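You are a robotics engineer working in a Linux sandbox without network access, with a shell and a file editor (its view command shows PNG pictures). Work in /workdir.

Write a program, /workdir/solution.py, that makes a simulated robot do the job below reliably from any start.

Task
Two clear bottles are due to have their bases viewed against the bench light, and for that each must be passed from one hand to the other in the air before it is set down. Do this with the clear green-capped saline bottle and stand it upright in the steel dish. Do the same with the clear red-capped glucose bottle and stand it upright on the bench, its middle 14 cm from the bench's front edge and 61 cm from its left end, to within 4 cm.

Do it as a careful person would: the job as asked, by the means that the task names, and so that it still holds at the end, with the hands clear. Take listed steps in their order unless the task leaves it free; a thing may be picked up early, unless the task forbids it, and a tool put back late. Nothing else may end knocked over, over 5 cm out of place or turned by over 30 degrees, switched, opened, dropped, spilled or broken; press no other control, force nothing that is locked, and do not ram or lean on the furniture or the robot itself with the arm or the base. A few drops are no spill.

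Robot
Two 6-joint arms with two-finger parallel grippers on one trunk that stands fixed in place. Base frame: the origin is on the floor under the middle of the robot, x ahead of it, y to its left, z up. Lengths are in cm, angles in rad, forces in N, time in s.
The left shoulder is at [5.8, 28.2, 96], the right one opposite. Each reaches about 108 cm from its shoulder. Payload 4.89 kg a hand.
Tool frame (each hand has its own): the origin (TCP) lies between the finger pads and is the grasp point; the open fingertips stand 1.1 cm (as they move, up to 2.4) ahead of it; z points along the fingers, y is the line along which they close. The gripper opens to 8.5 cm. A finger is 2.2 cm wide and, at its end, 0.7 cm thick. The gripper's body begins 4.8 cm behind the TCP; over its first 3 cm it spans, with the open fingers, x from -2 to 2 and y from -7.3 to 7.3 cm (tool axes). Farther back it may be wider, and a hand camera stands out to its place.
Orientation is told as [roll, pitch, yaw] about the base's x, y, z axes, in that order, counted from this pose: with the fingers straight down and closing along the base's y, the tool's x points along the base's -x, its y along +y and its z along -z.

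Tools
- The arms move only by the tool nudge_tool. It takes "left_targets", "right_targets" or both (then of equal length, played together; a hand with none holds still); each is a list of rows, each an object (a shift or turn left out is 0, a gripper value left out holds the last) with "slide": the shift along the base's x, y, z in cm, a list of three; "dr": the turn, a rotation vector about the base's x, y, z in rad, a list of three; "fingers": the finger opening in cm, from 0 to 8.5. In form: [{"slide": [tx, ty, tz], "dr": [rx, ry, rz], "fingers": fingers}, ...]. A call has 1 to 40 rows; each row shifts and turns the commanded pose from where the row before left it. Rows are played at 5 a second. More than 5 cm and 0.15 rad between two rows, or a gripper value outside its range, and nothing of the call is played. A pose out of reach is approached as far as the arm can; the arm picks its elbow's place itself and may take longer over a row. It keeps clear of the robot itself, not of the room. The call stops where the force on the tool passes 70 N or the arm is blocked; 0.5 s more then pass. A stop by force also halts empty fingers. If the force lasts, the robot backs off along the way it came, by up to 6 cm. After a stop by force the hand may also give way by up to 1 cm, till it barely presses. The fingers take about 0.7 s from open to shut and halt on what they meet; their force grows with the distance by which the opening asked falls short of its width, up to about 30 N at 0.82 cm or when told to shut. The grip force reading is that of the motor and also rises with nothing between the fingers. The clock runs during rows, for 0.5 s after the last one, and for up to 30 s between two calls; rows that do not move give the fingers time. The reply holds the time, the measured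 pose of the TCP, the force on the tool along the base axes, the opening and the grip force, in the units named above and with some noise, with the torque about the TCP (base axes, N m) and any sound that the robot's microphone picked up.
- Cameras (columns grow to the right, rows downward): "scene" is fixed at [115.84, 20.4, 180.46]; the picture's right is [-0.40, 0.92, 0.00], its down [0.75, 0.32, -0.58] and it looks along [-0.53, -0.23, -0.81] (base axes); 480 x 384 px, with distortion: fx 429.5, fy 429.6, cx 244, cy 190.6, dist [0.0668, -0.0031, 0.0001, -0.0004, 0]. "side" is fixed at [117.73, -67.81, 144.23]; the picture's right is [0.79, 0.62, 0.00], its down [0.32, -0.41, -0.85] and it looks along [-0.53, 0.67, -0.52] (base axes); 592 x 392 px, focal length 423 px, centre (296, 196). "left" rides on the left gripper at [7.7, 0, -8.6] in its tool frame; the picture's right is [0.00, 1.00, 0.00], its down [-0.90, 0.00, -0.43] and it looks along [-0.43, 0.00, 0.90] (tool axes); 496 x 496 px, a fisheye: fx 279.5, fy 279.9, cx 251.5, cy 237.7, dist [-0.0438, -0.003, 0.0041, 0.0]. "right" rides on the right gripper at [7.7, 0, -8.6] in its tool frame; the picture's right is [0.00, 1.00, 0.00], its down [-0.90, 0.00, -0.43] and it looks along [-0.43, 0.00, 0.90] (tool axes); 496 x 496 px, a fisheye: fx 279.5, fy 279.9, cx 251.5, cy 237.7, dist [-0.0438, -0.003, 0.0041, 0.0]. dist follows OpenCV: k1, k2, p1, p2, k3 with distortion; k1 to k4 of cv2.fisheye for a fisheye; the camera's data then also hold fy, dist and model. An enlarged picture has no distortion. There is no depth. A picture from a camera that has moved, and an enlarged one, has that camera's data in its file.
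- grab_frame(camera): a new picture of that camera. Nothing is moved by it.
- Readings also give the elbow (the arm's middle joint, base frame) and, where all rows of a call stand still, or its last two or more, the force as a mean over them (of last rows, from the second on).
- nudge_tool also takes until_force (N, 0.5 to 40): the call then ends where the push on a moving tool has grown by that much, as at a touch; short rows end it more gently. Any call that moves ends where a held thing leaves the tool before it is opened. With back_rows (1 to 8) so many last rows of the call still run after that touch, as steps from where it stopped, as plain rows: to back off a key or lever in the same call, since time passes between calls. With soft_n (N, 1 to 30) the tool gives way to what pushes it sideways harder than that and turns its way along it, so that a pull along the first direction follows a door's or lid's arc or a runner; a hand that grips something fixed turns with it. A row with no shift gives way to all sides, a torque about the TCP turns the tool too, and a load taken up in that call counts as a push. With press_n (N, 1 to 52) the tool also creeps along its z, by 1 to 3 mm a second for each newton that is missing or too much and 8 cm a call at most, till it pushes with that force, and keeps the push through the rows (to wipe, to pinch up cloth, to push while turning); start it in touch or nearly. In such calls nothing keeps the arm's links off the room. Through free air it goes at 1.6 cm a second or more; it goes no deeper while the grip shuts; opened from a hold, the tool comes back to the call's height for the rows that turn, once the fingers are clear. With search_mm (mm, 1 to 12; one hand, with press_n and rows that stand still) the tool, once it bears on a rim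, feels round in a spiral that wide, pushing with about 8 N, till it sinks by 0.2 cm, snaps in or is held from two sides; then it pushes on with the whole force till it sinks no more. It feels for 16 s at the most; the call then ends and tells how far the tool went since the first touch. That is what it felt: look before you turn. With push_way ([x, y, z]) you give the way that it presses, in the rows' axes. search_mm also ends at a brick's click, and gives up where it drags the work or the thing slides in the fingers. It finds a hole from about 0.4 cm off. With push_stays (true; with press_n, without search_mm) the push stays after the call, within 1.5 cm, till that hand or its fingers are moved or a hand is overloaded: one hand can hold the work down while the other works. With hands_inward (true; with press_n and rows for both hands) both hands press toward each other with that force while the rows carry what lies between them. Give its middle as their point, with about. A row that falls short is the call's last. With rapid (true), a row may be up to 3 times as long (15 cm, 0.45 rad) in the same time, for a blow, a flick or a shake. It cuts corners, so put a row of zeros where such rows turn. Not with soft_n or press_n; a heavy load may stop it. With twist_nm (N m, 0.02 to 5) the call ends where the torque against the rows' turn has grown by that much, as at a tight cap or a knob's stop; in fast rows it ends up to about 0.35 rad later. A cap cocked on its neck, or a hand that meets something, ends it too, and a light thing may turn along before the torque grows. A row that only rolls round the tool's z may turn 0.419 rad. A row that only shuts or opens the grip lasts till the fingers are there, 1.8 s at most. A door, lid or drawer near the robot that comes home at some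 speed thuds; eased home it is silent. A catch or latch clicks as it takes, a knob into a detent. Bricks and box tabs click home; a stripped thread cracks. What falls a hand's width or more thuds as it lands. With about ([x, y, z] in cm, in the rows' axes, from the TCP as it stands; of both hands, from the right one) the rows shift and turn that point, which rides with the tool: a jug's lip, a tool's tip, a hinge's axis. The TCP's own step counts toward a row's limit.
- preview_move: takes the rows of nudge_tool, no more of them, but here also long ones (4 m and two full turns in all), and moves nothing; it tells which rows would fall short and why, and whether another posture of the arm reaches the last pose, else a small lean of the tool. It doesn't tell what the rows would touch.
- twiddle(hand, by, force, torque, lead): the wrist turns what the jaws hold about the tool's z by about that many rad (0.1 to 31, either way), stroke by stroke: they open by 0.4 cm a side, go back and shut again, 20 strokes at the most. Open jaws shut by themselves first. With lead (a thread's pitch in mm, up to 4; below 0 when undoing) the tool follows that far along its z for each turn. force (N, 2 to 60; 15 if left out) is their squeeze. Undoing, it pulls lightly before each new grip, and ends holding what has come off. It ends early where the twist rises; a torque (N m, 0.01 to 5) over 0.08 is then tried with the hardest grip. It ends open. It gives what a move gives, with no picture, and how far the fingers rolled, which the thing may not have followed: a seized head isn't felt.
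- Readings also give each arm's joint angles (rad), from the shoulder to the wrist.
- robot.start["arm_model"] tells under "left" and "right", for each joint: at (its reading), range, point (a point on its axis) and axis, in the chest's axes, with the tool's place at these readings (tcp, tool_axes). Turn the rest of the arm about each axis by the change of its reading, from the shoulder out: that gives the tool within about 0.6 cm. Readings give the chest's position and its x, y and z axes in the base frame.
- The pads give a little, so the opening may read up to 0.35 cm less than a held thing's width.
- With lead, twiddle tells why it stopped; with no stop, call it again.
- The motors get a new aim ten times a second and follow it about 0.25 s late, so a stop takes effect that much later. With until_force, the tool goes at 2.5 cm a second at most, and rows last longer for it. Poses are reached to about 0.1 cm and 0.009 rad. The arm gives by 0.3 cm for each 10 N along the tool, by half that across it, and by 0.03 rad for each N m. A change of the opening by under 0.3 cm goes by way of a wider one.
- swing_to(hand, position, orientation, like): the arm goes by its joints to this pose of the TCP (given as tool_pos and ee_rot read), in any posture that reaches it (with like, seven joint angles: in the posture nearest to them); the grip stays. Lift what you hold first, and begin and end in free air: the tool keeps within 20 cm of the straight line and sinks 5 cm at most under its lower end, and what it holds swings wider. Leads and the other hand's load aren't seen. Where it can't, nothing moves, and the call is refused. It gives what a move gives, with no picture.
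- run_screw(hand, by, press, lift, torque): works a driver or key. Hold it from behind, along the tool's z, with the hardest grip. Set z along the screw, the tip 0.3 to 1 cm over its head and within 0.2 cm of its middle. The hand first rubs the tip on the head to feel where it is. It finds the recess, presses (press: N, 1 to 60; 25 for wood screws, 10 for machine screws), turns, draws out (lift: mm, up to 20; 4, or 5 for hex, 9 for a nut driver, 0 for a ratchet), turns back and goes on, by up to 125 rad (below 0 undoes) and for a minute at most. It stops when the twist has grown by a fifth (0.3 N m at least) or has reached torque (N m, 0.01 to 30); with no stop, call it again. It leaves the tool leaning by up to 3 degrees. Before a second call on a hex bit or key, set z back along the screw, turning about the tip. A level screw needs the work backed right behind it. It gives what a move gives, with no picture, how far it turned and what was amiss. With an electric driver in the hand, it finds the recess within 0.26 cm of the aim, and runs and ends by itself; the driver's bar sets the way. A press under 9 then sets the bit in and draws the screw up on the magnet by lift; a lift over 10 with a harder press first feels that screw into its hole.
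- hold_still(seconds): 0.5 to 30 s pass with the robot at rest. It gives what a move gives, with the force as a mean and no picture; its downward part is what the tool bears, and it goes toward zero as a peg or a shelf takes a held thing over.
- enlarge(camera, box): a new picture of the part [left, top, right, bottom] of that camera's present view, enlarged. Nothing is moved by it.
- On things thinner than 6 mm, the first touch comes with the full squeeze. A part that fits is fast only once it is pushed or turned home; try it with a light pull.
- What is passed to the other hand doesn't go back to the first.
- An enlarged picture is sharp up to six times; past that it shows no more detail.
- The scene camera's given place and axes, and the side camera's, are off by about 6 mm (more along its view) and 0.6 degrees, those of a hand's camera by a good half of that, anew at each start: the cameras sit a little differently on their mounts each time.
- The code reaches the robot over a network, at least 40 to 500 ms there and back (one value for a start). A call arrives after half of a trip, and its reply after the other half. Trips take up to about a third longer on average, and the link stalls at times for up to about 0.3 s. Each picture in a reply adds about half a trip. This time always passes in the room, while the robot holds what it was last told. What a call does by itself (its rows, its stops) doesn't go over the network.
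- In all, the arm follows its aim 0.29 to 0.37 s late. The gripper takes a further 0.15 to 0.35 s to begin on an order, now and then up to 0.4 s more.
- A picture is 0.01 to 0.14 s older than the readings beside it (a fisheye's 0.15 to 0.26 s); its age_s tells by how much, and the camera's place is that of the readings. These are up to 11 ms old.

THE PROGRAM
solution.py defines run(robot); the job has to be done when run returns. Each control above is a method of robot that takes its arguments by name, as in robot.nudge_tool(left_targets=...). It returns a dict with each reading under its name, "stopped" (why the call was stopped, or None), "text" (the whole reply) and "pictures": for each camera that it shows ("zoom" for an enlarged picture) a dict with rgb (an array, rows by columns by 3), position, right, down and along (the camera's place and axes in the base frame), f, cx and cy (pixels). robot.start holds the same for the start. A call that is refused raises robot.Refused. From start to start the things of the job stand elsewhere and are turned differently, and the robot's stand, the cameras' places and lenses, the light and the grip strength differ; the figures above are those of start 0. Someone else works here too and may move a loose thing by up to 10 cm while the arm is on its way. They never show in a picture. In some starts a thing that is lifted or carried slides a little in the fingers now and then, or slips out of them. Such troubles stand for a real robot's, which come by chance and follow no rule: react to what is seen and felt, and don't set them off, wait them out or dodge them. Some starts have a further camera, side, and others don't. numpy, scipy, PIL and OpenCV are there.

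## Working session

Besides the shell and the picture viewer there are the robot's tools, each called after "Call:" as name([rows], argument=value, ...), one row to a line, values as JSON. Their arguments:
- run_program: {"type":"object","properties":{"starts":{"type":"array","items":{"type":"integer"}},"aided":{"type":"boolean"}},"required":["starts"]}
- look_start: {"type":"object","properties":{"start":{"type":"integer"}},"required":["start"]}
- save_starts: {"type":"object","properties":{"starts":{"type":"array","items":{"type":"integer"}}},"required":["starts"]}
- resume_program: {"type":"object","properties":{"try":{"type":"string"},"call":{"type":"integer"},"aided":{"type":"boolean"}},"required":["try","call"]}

Start 0 reads:
time: 0.0
left_tool_pos: [57.57, 27.78, 117.59]
left_ee_rot: [0.0, 0.0, 0.0]
left_contact_force: [0.3, 0.6, 0.5]
left_wrist_torque: [0.0, 0.0, 0.03]
left_gripper_width: 8.51
left_grip_force: 0.1
left_joint angles: [0.016, 0.065, 0.0, 1.421, 1.485, 1.571, 0.016]
left_elbow: [8.67, 41.33, 138.35]
right_tool_pos: [51.82, -21.39, 116.38]
right_ee_rot: [0.0, 0.0, 0.0]
right_contact_force: [-0.2, -0.3, -0.8]
right_wrist_torque: [0.02, 0.04, 0.0]
right_gripper_width: 8.52
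right_grip_force: 0.0
right_joint angles: [0.154, -0.017, 0.0, 1.534, 1.517, 1.571, 0.154]
right_elbow: [5.08, -41.31, 138.29]
chest position: [-0.0, -0.01, 96.0]
chest axes: [[1.0, -0.0002, 0.0], [0.0002, 1.0, 0.0], [0.0, 0.0, 1.0]]
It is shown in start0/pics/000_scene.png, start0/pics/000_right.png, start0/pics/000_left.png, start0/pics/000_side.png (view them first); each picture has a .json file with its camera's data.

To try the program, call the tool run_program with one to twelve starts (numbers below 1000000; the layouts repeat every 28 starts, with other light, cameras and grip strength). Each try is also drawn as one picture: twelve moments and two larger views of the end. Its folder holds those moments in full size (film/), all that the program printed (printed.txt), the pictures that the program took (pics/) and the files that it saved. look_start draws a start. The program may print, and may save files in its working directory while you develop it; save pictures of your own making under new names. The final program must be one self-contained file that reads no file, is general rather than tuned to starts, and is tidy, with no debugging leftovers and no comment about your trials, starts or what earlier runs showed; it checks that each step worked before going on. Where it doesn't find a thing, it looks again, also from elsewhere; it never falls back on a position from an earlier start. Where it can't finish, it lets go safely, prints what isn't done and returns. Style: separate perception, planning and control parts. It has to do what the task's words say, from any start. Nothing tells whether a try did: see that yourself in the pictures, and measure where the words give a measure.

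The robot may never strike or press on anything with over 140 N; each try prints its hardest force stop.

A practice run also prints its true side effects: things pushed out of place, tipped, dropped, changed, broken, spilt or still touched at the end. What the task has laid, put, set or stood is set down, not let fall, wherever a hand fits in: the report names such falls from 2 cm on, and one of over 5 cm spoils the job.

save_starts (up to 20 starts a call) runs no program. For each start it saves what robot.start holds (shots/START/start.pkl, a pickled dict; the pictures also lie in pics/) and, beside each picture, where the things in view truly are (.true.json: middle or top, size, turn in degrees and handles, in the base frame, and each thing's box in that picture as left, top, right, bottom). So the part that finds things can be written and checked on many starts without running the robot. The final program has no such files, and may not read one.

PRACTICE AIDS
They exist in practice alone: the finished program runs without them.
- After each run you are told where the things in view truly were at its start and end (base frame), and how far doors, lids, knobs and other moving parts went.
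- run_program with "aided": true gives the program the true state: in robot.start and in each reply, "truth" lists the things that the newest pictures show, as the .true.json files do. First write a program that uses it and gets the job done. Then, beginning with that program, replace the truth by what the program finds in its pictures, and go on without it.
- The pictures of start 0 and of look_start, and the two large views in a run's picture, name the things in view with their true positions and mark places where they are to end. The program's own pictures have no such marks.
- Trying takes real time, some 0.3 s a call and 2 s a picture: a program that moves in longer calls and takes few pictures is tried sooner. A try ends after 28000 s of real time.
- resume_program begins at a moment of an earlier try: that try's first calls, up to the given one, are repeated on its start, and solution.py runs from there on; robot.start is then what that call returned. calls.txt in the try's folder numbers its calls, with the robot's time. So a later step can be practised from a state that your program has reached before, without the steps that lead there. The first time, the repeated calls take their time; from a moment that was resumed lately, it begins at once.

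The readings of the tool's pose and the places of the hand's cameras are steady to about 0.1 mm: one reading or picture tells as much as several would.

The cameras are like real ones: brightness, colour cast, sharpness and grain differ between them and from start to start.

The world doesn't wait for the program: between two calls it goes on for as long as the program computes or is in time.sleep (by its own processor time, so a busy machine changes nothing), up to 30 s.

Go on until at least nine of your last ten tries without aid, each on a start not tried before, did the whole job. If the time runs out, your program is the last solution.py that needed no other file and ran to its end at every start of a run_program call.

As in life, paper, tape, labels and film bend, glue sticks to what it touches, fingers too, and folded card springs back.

```bash
cd /workdir; ls -laR . | head -50; cat start0/pics/*.json; nproc; python3 --version; pip list 2>/dev/null
```

```text
.:
total 16
drwxr-xr-x  4 agent agent 4096 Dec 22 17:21 .
drwxr-xr-x 22 root  root  4096 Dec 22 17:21 ..
drwxr-xr-x  2 agent agent 4096 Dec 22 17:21 pics
drwxr-xr-x  3 agent agent 4096 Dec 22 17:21 start0

./pics:
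total 8
drwxr-xr-x 2 agent agent 4096 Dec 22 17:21 .
drwxr-xr-x 4 agent agent 4096 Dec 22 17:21 ..

./start0:
total 12
drwxr-xr-x 3 agent agent 4096 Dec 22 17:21 .
drwxr-xr-x 4 agent agent 4096 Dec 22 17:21 ..
drwxr-xr-x 2 agent agent 4096 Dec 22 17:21 pics

./start0/pics:
total 1140
drwxr-xr-x 2 agent agent   4096 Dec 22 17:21 .
drwxr-xr-x 3 agent agent   4096 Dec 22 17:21 ..
-rw-r--r-- 1 agent agent    267 Jan  1  1970 000_left.json
-rw-r--r-- 1 agent agent 285459 Jan  1  1970 000_left.png
-rw-r--r-- 1 agent agent    268 Jan  1  1970 000_right.json
-rw-r--r-- 1 agent agent 287430 Jan  1  1970 000_right.png
-rw-r--r-- 1 agent agent    273 Jan  1  1970 000_scene.json
-rw-r--r-- 1 agent agent 253021 Jan  1  1970 000_scene.png
-rw-r--r-- 1 agent agent    196 Jan  1  1970 000_side.json
-rw-r--r-- 1 agent agent 309709 Jan  1  1970 000_side.png
{"position": [49.82, 27.82, 126.22], "right": [0.0015, 1.0, -0.0003], "down": [0.9024, -0.0012, 0.4309], "along": [0.4309, -0.001, -0.9024], "f": 279.5, "cx": 251.5, "cy": 237.7, "fy": 279.9, "dist": [-0.0438, -0.003, 0.0041, 0.0], "model": "fisheye", "age_s": 0.218}{"position": [44.11, -21.41, 125.02], "right": [0.0013, 1.0, 0.0003], "down": [0.9024, -0.0013, 0.4309], "along": [0.4309, -0.0002, -0.9024], "f": 279.5, "cx": 251.5, "cy": 237.7, "fy": 279.9, "dist": [-0.0438, -0.003, 0.0041, 0.0], "model": "fisheye", "age_s": 0.181}{"position": [115.84, 20.4, 180.46], "right": [-0.3984, 0.9172, 0.0], "down": [0.7466, 0.3243, -0.5809], "along": [-0.5328, -0.2314, -0.814], "f": 429.5, "cx": 244.0, "cy": 190.6, "fy": 429.6, "dist": [0.0668, -0.0031, 0.0001, -0.0004, 0], "model": "radial", "age_s": 0.03}{"position": [117.73, -67.81, 144.23], "right": [0.7864, 0.6177, 0.0], "down": [0.3226, -0.4106, -0.8528], "along": [-0.5268, 0.6707, -0.5222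], "f": 422.7, "cx": 296.0, "cy": 196.0, "age_s": 0.02}2
Python 3.13.15
```

View /workdir/start0/pics/000_scene.png

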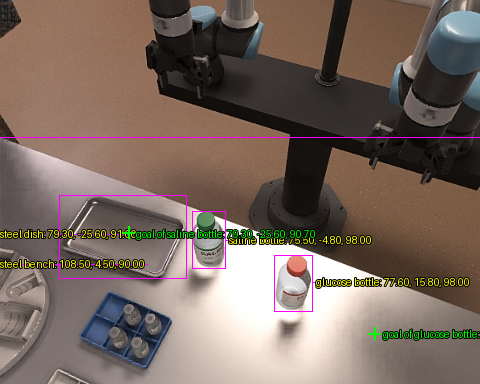

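View /workdir/start0/pics/000_side.png

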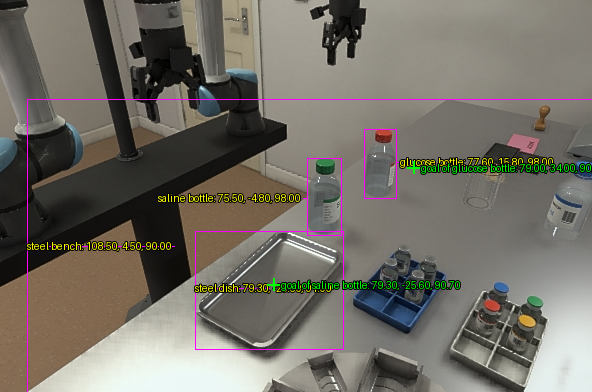

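View /workdir/start0/pics/000_left.png

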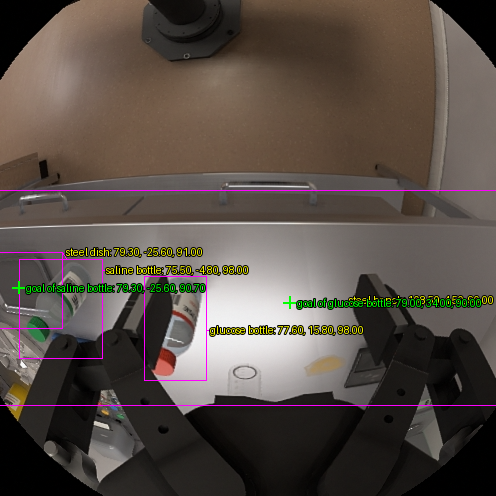

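View /workdir/start0/pics/000_right.png

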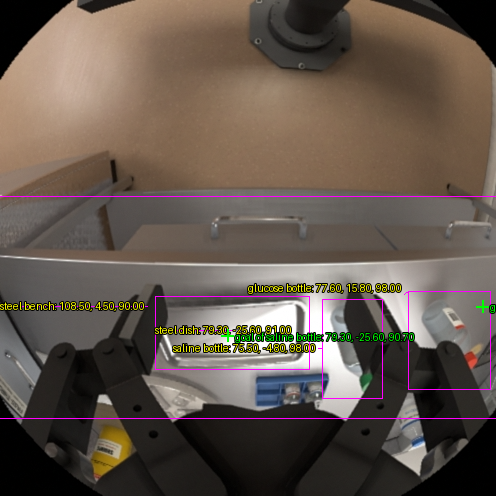

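Call:
save_starts(starts=[0,1,2,3,4,5,6,7,8,9,10,11,12,13,14,15,16,17,18,19])

```text
shots/0: start.pkl, pics/000_scene.true.json, pics/000_right.true.json, pics/000_left.true.json, pics/000_side.true.json
shots/1: start.pkl, pics/000_scene.true.json, pics/000_right.true.json, pics/000_left.true.json, pics/000_side.true.json
shots/2: start.pkl, pics/000_scene.true.json, pics/000_right.true.json, pics/000_left.true.json, pics/000_side.true.json
shots/3: start.pkl, pics/000_scene.true.json, pics/000_right.true.json, pics/000_left.true.json, pics/000_side.true.json
shots/4: start.pkl, pics/000_scene.true.json, pics/000_right.true.json, pics/000_left.true.json, pics/000_side.true.json
shots/5: start.pkl, pics/000_scene.true.json, pics/000_right.true.json, pics/000_left.true.json, pics/000_side.true.json
shots/6: start.pkl, pics/000_scene.true.json, pics/000_right.true.json, pics/000_left.true.json, pics/000_side.true.json
shots/7: start.pkl, pics/000_scene.true.json, pics/000_right.true.json, pics/000_left.true.json, pics/000_side.true.json
shots/8: start.pkl, pics/000_scene.true.json, pics/000_right.true.json, pics/000_left.true.json, pics/000_side.true.json
shots/9: start.pkl, pics/000_scene.true.json, pics/000_right.true.json, pics/000_left.true.json, pics/000_side.true.json
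shots/10: start.pkl, pics/000_scene.true.json, pics/000_right.true.json, pics/000_left.true.json, pics/000_side.true.json
shots/11: start.pkl, pics/000_scene.true.json, pics/000_right.true.json, pics/000_left.true.json, pics/000_side.true.json
shots/12: start.pkl, pics/000_scene.true.json, pics/000_right.true.json, pics/000_left.true.json, pics/000_side.true.json
shots/13: start.pkl, pics/000_scene.true.json, pics/000_right.true.json, pics/000_left.true.json, pics/000_side.true.json
shots/14: start.pkl, pics/000_scene.true.json, pics/000_right.true.json, pics/000_left.true.json, pics/000_side.true.json
shots/15: start.pkl, pics/000_scene.true.json, pics/000_right.true.json, pics/000_left.true.json, pics/000_side.true.json
shots/16: start.pkl, pics/000_scene.true.json, pics/000_right.true.json, pics/000_left.true.json, pics/000_side.true.json
shots/17: start.pkl, pics/000_scene.true.json, pics/000_right.true.json, pics/000_left.true.json, pics/000_side.true.json
shots/18: start.pkl, pics/000_scene.true.json, pics/000_right.true.json, pics/000_left.true.json, pics/000_side.true.json
shots/19: start.pkl, pics/000_scene.true.json, pics/000_right.true.json, pics/000_left.true.json, pics/000_side.true.json
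```

Call:
save_starts(starts=[20,21,22,23,24,25,26,27,28,29,30,31,32,33,34,35,36,37,38,39])

```text
shots/20: start.pkl, pics/000_scene.true.json, pics/000_right.true.json, pics/000_left.true.json, pics/000_side.true.json
shots/21: start.pkl, pics/000_scene.true.json, pics/000_right.true.json, pics/000_left.true.json, pics/000_side.true.json
shots/22: start.pkl, pics/000_scene.true.json, pics/000_right.true.json, pics/000_left.true.json, pics/000_side.true.json
shots/23: start.pkl, pics/000_scene.true.json, pics/000_right.true.json, pics/000_left.true.json, pics/000_side.true.json
shots/24: start.pkl, pics/000_scene.true.json, pics/000_right.true.json, pics/000_left.true.json, pics/000_side.true.json
shots/25: start.pkl, pics/000_scene.true.json, pics/000_right.true.json, pics/000_left.true.json, pics/000_side.true.json
shots/26: start.pkl, pics/000_scene.true.json, pics/000_right.true.json, pics/000_left.true.json, pics/000_side.true.json
shots/27: start.pkl, pics/000_scene.true.json, pics/000_right.true.json, pics/000_left.true.json, pics/000_side.true.json
shots/28: start.pkl, pics/000_scene.true.json, pics/000_right.true.json, pics/000_left.true.json, pics/000_side.true.json
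shots/29: start.pkl, pics/000_scene.true.json, pics/000_right.true.json, pics/000_left.true.json, pics/000_side.true.json
shots/30: start.pkl, pics/000_scene.true.json, pics/000_right.true.json, pics/000_left.true.json, pics/000_side.true.json
shots/31: start.pkl, pics/000_scene.true.json, pics/000_right.true.json, pics/000_left.true.json, pics/000_side.true.json
shots/32: start.pkl, pics/000_scene.true.json, pics/000_right.true.json, pics/000_left.true.json, pics/000_side.true.json
shots/33: start.pkl, pics/000_scene.true.json, pics/000_right.true.json, pics/000_left.true.json, pics/000_side.true.json
shots/34: start.pkl, pics/000_scene.true.json, pics/000_right.true.json, pics/000_left.true.json, pics/000_side.true.json
shots/35: start.pkl, pics/000_scene.true.json, pics/000_right.true.json, pics/000_left.true.json, pics/000_side.true.json
shots/36: start.pkl, pics/000_scene.true.json, pics/000_right.true.json, pics/000_left.true.json, pics/000_side.true.json
shots/37: start.pkl, pics/000_scene.true.json, pics/000_right.true.json, pics/000_left.true.json, pics/000_side.true.json
shots/38: start.pkl, pics/000_scene.true.json, pics/000_right.true.json, pics/000_left.true.json, pics/000_side.true.json
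shots/39: start.pkl, pics/000_scene.true.json, pics/000_right.true.json, pics/000_left.true.json, pics/000_side.true.json
```

```bash
cd /workdir; ls shots/0 shots/0/pics; cat shots/0/pics/000_scene.true.json; echo; python3 -c "
import pickle,numpy as np
d=pickle.load(open('shots/0/start.pkl','rb'))
for k,v in d.items():
    if k=='pictures':
        for c,p in v.items(): print(c,{a:(b.shape if a=='rgb' else b) for a,b in p.items()})
    else: print(k,repr(v))
import scipy,cv2,PIL; print(scipy.__version__,cv2.__version__,np.__version__)
"; python3 -c "import torch"; python3 -c "import matplotlib"; python3 -c "import sklearn"; python3 -c "import mujoco"; which gcc g++; free -g
```

```text
shots/0:
pics
start.pkl

shots/0/pics:
000_left.json
000_left.png
000_left.true.json
000_right.json
000_right.png
000_right.true.json
000_scene.json
000_scene.png
000_scene.true.json
000_side.json
000_side.png
000_side.true.json
{"time_s": 0.0, "things": [{"name": "saline bottle", "centre": [75.5, -4.8, 98.0], "size": [6.8, 6.8, 16.0], "yaw": 142.0, "tilt": 0, "foot_top_z": [90.0, 106.0], "box": [192, 211, 225, 268]}, {"name": "steel dish", "centre": [79.3, -25.6, 91.0], "size": [15.0, 26.0, 2.0], "yaw": -175.0, "tilt": 0, "foot_top_z": [90.0, 92.0], "box": [59, 195, 186, 278]}, {"name": "glucose bottle", "centre": [77.6, 15.8, 98.0], "size": [6.8, 6.8, 16.0], "yaw": 180.0, "tilt": 0, "foot_top_z": [90.0, 106.0], "box": [274, 255, 312, 311]}, {"name": "steel bench", "top": [108.5, 4.5, 90.0], "size": [178.0, 85.0], "yaw": -90.0, "box": [-5, 137, 492, 389]}]}
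stopped None
text 'time: 0.0\nleft_tool_pos: [57.57, 27.78, 117.59]\nleft_ee_rot: [0.0, 0.0, 0.0]\nleft_contact_force: [0.3, 0.6, 0.5]\nleft_wrist_torque: [0.0, 0.0, 0.03]\nleft_gripper_width: 8.51\nleft_grip_force: 0.1\nleft_joint angles: [0.016, 0.065, 0.0, 1.421, 1.485, 1.571, 0.016]\nleft_elbow: [8.67, 41.33, 138.35]\nright_tool_pos: [51.82, -21.39, 116.38]\nright_ee_rot: [0.0, 0.0, 0.0]\nright_contact_force: [-0.2, -0.3, -0.8]\nright_wrist_torque: [0.02, 0.04, 0.0]\nright_gripper_width: 8.52\nright_grip_force: 0.0\nright_joint angles: [0.154, -0.017, 0.0, 1.534, 1.517, 1.571, 0.154]\nright_elbow: [5.08, -41.31, 138.29]\nchest position: [-0.0, -0.01, 96.0]\nchest axes: [[1.0, -0.0002, 0.0], [0.0002, 1.0, 0.0], [0.0, 0.0, 1.0]]'
time 0.0
left_tool_pos [57.57, 27.78, 117.59]
left_ee_rot [0.0, 0.0, 0.0]
left_contact_force [0.3, 0.6, 0.5]
left_wrist_torque [0.0, 0.0, 0.03]
left_gripper_width 8.51
left_grip_force 0.1
left_joint angles [0.016, 0.065, 0.0, 1.421, 1.485, 1.571, 0.016]
left_elbow [8.67, 41.33, 138.35]
right_tool_pos [51.82, -21.39, 116.38]
right_ee_rot [0.0, 0.0, 0.0]
right_contact_force [-0.2, -0.3, -0.8]
right_wrist_torque [0.02, 0.04, 0.0]
right_gripper_width 8.52
right_grip_force 0.0
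right_joint angles [0.154, -0.017, 0.0, 1.534, 1.517, 1.571, 0.154]
right_elbow [5.08, -41.31, 138.29]
chest position [-0.0, -0.01, 96.0]
chest axes [[1.0, -0.0002, 0.0], [0.0002, 1.0, 0.0], [0.0, 0.0, 1.0]]
scene {'position': array([115.84,  20.4 , 180.46]), 'right': array([-0.3984,  0.9172,  0.    ]), 'down': array([ 0.7466,  0.3243, -0.5809]), 'along': array([-0.5328, -0.2314, -0.814 ]), 'f': 429.5, 'cx': 244.0, 'cy': 190.6, 'fy': 429.6, 'dist': array([ 0.0668, -0.0031,  0.0001, -0.0004,  0.    ]), 'model': 'radial', 'age_s': 0.03, 'rgb': (384, 480, 3)}
right {'position': array([ 44.11, -21.41, 125.02]), 'right': array([1.3e-03, 1.0e+00, 3.0e-04]), 'down': array([ 0.9024, -0.0013,  0.4309]), 'along': array([ 4.309e-01, -2.000e-04, -9.024e-01]), 'f': 279.5, 'cx': 251.5, 'cy': 237.7, 'fy': 279.9, 'dist': array([-0.0438, -0.003 ,  0.0041,  0.    ]), 'model': 'fisheye', 'age_s': 0.181, 'rgb': (496, 496, 3)}
left {'position': array([ 49.82,  27.82, 126.22]), 'right': array([ 1.5e-03,  1.0e+00, -3.0e-04]), 'down': array([ 0.9024, -0.0012,  0.4309]), 'along': array([ 0.4309, -0.001 , -0.9024]), 'f': 279.5, 'cx': 251.5, 'cy': 237.7, 'fy': 279.9, 'dist': array([-0.0438, -0.003 ,  0.0041,  0.    ]), 'model': 'fisheye', 'age_s': 0.218, 'rgb': (496, 496, 3)}
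side {'position': array([117.73, -67.81, 144.23]), 'right': array([0.7864, 0.6177, 0.    ]), 'down': array([ 0.3226, -0.4106, -0.8528]), 'along': array([-0.5268,  0.6707, -0.5222]), 'f': 422.7, 'cx': 296.0, 'cy': 196.0, 'age_s': 0.02, 'rgb': (392, 592, 3)}
arm_model {'left': {'at': [0.01571, 0.06388, 0.0, 1.4207, 1.48475, 1.57045, 0.01571], 'range': [[-2.96706, 2.96706], [-1.65806, 1.95477], [0.0, 0.0], [0.03491, 2.86234], [-1.15192, 4.76475], [-2.96706, 2.96706], [-3.05433, 3.05433]], 'point': [[6.0, 42.0, 0.0], [5.78, 28.2, 0.0], [5.78, 28.2, 0.0], [8.7, 41.26, 42.41], [47.75, 40.65, 45.79], [47.55, 27.95, 45.79], [57.55, 27.79, 35.79]], 'axis': [[0.0, 0.0, -1.0], [0.0157, 0.9999, 0.0], [0.0, 0.0, 0.0], [0.0157, 0.9999, 0.0], [-0.0157, -0.9999, 0.0], [0.9999, -0.0157, 0.0002], [-0.0002, 0.0003, 1.0]], 'slides': [False, False, False, False, False, False, False], 'tcp': [57.55, 27.78, 21.59], 'tool_axes': [[-1.0, 0.0, -0.0002], [0.0, 1.0, -0.0003], [0.0002, -0.0003, -1.0]]}, 'right': {'at': [0.15272, -0.0171, 0.0, 1.53397, 1.51704, 1.5708, 0.15307], 'range': [[-2.96706, 2.96706], [-1.65806, 1.95477], [0.0, 0.0], [0.03491, 2.86234], [-1.15192, 4.76475], [-2.96706, 2.96706], [-3.05433, 3.05433]], 'point': [[6.0, -42.0, 0.0], [3.9, -28.36, 0.0], [3.9, -28.36, 0.0], [5.18, -41.42, 42.49], [43.87, -35.46, 44.6], [41.93, -22.91, 44.6], [51.82, -21.39, 34.6]], 'axis': [[0.0, 0.0, 1.0], [-0.1522, 0.9883, 0.0], [0.0, 0.0, 0.0], [-0.1522, 0.9883, 0.0], [0.1522, -0.9883, 0.0], [-0.9883, -0.1522, 0.0], [0.0, 0.0, -1.0]], 'slides': [False, False, False, False, False, False, False], 'tcp': [51.82, -21.39, 20.4], 'tool_axes': [[-1.0, 0.0002, 0.0], [0.0002, 1.0, 0.0], [0.0, 0.0, -1.0]]}}
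1.16.1 4.12.0 2.3.5
               total        used        free      shared  buff/cache   available
Mem:               3           0           3           0           0           3
Swap:              0           0           0Traceback (most recent call last):
  File "<string>", line 1, in <module>
    import torch
ModuleNotFoundError: No module named 'torch'
Traceback (most recent call last):
  File "<string>", line 1, in <module>
    import matplotlib
ModuleNotFoundError: No module named 'matplotlib'
Traceback (most recent call last):
  File "<string>", line 1, in <module>
    import sklearn
ModuleNotFoundError: No module named 'sklearn'
which: no gcc in (/usr/local/sbin:/usr/local/bin:/usr/sbin:/usr/bin:/sbin:/bin)
which: no g++ in (/usr/local/sbin:/usr/local/bin:/usr/sbin:/usr/bin:/sbin:/bin)
```

```bash
cd /workdir; python3 -c "
import pickle,json,glob
for s in range(40):
    d=pickle.load(open(f'shots/{s}/start.pkl','rb'))
    th={}
    for f in glob.glob(f'shots/{s}/pics/*.true.json'):
        j=json.load(open(f))
        if s==0: print(f,j)
"
```

```text
shots/0/pics/000_side.true.json {'time_s': 0.0, 'things': [{'name': 'saline bottle', 'centre': [75.5, -4.8, 98.0], 'size': [6.8, 6.8, 16.0], 'yaw': 142.0, 'tilt': 0, 'foot_top_z': [90.0, 106.0], 'box': [307, 158, 341, 235]}, {'name': 'steel dish', 'centre': [79.3, -25.6, 91.0], 'size': [15.0, 26.0, 2.0], 'yaw': -175.0, 'tilt': 0, 'foot_top_z': [90.0, 92.0], 'box': [195, 231, 343, 349]}, {'name': 'glucose bottle', 'centre': [77.6, 15.8, 98.0], 'size': [6.8, 6.8, 16.0], 'yaw': 180.0, 'tilt': 0, 'foot_top_z': [90.0, 106.0], 'box': [364, 129, 396, 198]}, {'name': 'steel bench', 'top': [108.5, 4.5, 90.0], 'size': [178.0, 85.0], 'yaw': -90.0, 'box': [27, 99, 592, 392]}]}
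shots/0/pics/000_scene.true.json {'time_s': 0.0, 'things': [{'name': 'saline bottle', 'centre': [75.5, -4.8, 98.0], 'size': [6.8, 6.8, 16.0], 'yaw': 142.0, 'tilt': 0, 'foot_top_z': [90.0, 106.0], 'box': [192, 211, 225, 268]}, {'name': 'steel dish', 'centre': [79.3, -25.6, 91.0], 'size': [15.0, 26.0, 2.0], 'yaw': -175.0, 'tilt': 0, 'foot_top_z': [90.0, 92.0], 'box': [59, 195, 186, 278]}, {'name': 'glucose bottle', 'centre': [77.6, 15.8, 98.0], 'size': [6.8, 6.8, 16.0], 'yaw': 180.0, 'tilt': 0, 'foot_top_z': [90.0, 106.0], 'box': [274, 255, 312, 311]}, {'name': 'steel bench', 'top': [108.5, 4.5, 90.0], 'size': [178.0, 85.0], 'yaw': -90.0, 'box': [-5, 137, 492, 389]}]}
shots/0/pics/000_right.true.json {'time_s': 0.0, 'things': [{'name': 'saline bottle', 'centre': [75.5, -4.8, 98.0], 'size': [6.8, 6.8, 16.0], 'yaw': 142.0, 'tilt': 0, 'foot_top_z': [90.0, 106.0], 'box': [322, 299, 382, 398]}, {'name': 'steel dish', 'centre': [79.3, -25.6, 91.0], 'size': [15.0, 26.0, 2.0], 'yaw': -175.0, 'tilt': 0, 'foot_top_z': [90.0, 92.0], 'box': [155, 296, 309, 369]}, {'name': 'glucose bottle', 'centre': [77.6, 15.8, 98.0], 'size': [6.8, 6.8, 16.0], 'yaw': 180.0, 'tilt': 0, 'foot_top_z': [90.0, 106.0], 'box': [408, 291, 490, 389]}, {'name': 'steel bench', 'top': [108.5, 4.5, 90.0], 'size': [178.0, 85.0], 'yaw': -90.0, 'box': [-14, 196, 551, 418]}]}
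shots/0/pics/000_left.true.json {'time_s': 0.0, 'things': [{'name': 'saline bottle', 'centre': [75.5, -4.8, 98.0], 'size': [6.8, 6.8, 16.0], 'yaw': 142.0, 'tilt': 0, 'foot_top_z': [90.0, 106.0], 'box': [19, 259, 102, 358]}, {'name': 'steel dish', 'centre': [79.3, -25.6, 91.0], 'size': [15.0, 26.0, 2.0], 'yaw': -175.0, 'tilt': 0, 'foot_top_z': [90.0, 92.0], 'box': [-20, 252, 62, 328]}, {'name': 'glucose bottle', 'centre': [77.6, 15.8, 98.0], 'size': [6.8, 6.8, 16.0], 'yaw': 180.0, 'tilt': 0, 'foot_top_z': [90.0, 106.0], 'box': [144, 276, 206, 380]}, {'name': 'steel bench', 'top': [108.5, 4.5, 90.0], 'size': [178.0, 85.0], 'yaw': -90.0, 'box': [-47, 190, 527, 405]}]}
```

```bash
cd /workdir; cat > truth.py <<'E'
import pickle,json,glob
def load(s):
    d=pickle.load(open(f'shots/{s}/start.pkl','rb'))
    th={}
    for f in glob.glob(f'shots/{s}/pics/*.true.json'):
        for t in json.load(open(f))['things']: th[t['name']]=t
    return d,th
E
python3 -c "
from truth import *
for s in range(40):
    d,th=load(s)
    print(s,[k for k in ('scene','side') if k in d], d['left_tool_pos'],d['right_tool_pos'],d['chest position'],d['scene']['position'],d['scene']['f'])
    for n,t in sorted(th.items()): print('    ',n,t.get('centre',t.get('top')),t['size'],t['yaw'])
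"
```

```text
Traceback (most recent call last):
  File "<string>", line 5, in <module>
    print(s,[k for k in ('scene','side') if k in d], d['left_tool_pos'],d['right_tool_pos'],d['chest position'],d['scene']['position'],d['scene']['f'])
                                                                                                                ~^^^^^^^^^
KeyError: 'scene'
```

```bash
cd /workdir; python3 -c "
from truth import *
import numpy as np,cv2
for k in range(3):
    ims=[]
    for s in range(k*12,k*12+12):
        d,th=load(s); im=d['scene']['rgb'].copy(); im=cv2.resize(im,(480,384)); cv2.putText(im,str(s),(5,25),0,1,(255,255,0),2); ims.append(im)
    M=np.vstack([np.hstack(ims[i*4:i*4+4]) for i in range(3)])
    cv2.imwrite(f'pics/m_scene{k}.png',M[...,::-1])
"
```

```text
Traceback (most recent call last):
  File "<string>", line 7, in <module>
    d,th=load(s); im=d['scene']['rgb'].copy(); im=cv2.resize(im,(480,384)); cv2.putText(im,str(s),(5,25),0,1,(255,255,0),2); ims.append(im)
                     ~^^^^^^^^^
KeyError: 'scene'
```

```bash
cd /workdir; python3 -c "
from truth import *
for s in range(40):
    d,th=load(s);p=d['pictures']
    print(s,[k for k in ('scene','side') if k in p], d['left_tool_pos'],d['right_tool_pos'],d['chest position'],p['scene']['position'],p['scene']['f'],p['scene']['rgb'].shape,p['left']['rgb'].shape,p['left']['f'],p['left'].get('model'))
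    for n,t in sorted(th.items()): print('    ',n,t.get('centre',t.get('top')),t['size'],t['yaw'])
"
```

```text
0 ['scene', 'side'] [57.57, 27.78, 117.59] [51.82, -21.39, 116.38] [-0.0, -0.01, 96.0] [115.84  20.4  180.46] 429.5 (384, 480, 3) (496, 496, 3) 279.5 fisheye
     glucose bottle [77.6, 15.8, 98.0] [6.8, 6.8, 16.0] 180.0
     saline bottle [75.5, -4.8, 98.0] [6.8, 6.8, 16.0] 142.0
     steel bench [108.5, 4.5, 90.0] [178.0, 85.0] -90.0
     steel dish [79.3, -25.6, 91.0] [15.0, 26.0, 2.0] -175.0
1 ['scene', 'side'] [43.44, 19.05, 123.83] [50.64, -24.05, 120.23] [-0.0, -0.01, 96.02] [128.11 -58.56 165.98] 348.4 (384, 480, 3) (496, 496, 3) 279.5 fisheye
     glucose bottle [80.4, 10.7, 98.0] [6.8, 6.8, 16.0] -28.0
     saline bottle [77.9, -8.8, 98.0] [6.8, 6.8, 16.0] 84.0
     steel bench [108.5, -0.5, 90.0] [178.0, 85.0] -90.0
     steel dish [77.0, -43.0, 91.0] [15.0, 26.0, 2.0] -13.0
2 ['scene', 'side'] [53.14, 17.81, 118.25] [54.75, -24.76, 114.89] [-0.0, -0.01, 96.01] [115.25 -51.09 171.47] 352.4 (384, 480, 3) (496, 496, 3) 279.5 fisheye
     glucose bottle [74.2, 10.9, 98.0] [6.8, 6.8, 16.0] 25.0
     saline bottle [77.5, -8.9, 98.0] [6.8, 6.8, 16.0] -138.0
     steel bench [108.5, -0.5, 90.0] [178.0, 85.0] -90.0
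     steel dish [74.8, -35.0, 91.0] [15.0, 26.0, 2.0] -83.0
3 ['scene', 'side'] [58.05, 25.86, 116.58] [45.89, -12.09, 117.39] [-0.0, 0.03, 95.99] [ 86.44  57.53 176.89] 346.6 (384, 480, 3) (496, 496, 3) 279.5 fisheye
     glucose bottle [75.9, 21.6, 98.0] [6.8, 6.8, 16.0] 79.0
     saline bottle [72.3, -0.6, 98.0] [6.8, 6.8, 16.0] -11.0
     steel bench [108.5, 9.5, 90.0] [178.0, 85.0] -90.0
     steel dish [73.0, -33.0, 91.0] [15.0, 26.0, 2.0] 19.0
4 ['scene', 'side'] [53.16, 17.81, 114.31] [45.12, -14.68, 122.1] [0.01, 0.0, 96.03] [ 86.36  52.18 179.62] 375.7 (384, 480, 3) (496, 496, 3) 279.5 fisheye
     glucose bottle [74.1, 13.4, 98.0] [6.8, 6.8, 16.0] 125.0
     saline bottle [74.1, -6.4, 98.0] [6.8, 6.8, 16.0] 132.0
     steel bench [108.5, 4.5, 90.0] [178.0, 85.0] -90.0
     steel dish [81.2, -34.2, 91.0] [15.0, 26.0, 2.0] 178.0
5 ['scene', 'side'] [52.55, 19.51, 114.3] [43.84, -18.18, 124.42] [-0.0, 0.01, 96.0] [ 88.03  65.49 158.84] 413.4 (384, 480, 3) (496, 496, 3) 279.5 fisheye
     glucose bottle [71.6, 8.3, 98.0] [6.8, 6.8, 16.0] 36.0
     saline bottle [72.8, -8.2, 98.0] [6.8, 6.8, 16.0] 123.0
     steel bench [103.5, -0.5, 90.0] [178.0, 85.0] -90.0
     steel dish [73.3, -46.5, 91.0] [15.0, 26.0, 2.0] 169.0
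6 ['scene', 'side'] [49.05, 27.15, 114.17] [61.45, -31.95, 114.63] [0.01, -0.01, 96.01] [104.05 -49.18 184.39] 322.8 (384, 480, 3) (496, 496, 3) 279.5 fisheye
     glucose bottle [75.8, 16.5, 98.0] [6.8, 6.8, 16.0] -40.0
     saline bottle [74.2, -4.5, 98.0] [6.8, 6.8, 16.0] -70.0
     steel bench [108.5, 4.5, 90.0] [178.0, 85.0] -90.0
     steel dish [76.1, -40.3, 91.0] [15.0, 26.0, 2.0] 87.0Traceback (most recent call last):
  File "<string>", line 6, in <module>
    for n,t in sorted(th.items()): print('    ',n,t.get('centre',t.get('top')),t['size'],t['yaw'])
                                                                               ~^^^^^^^^
KeyError: 'size'
```

```bash
cd /workdir; python3 -c "
from truth import *
import numpy as np,cv2
for k in range(3):
    ims=[]
    for s in range(k*12,k*12+12):
        d,th=load(s); im=d['pictures']['scene']['rgb'].copy(); im=cv2.resize(im,(480,384)); cv2.putText(im,str(s),(5,25),0,1,(255,255,0),2); ims.append(im)
    M=np.vstack([np.hstack(ims[i*4:i*4+4]) for i in range(3)])
    cv2.imwrite(f'pics/m_scene{k}.png',M[...,::-1])
"
```

```text
(no output)
```

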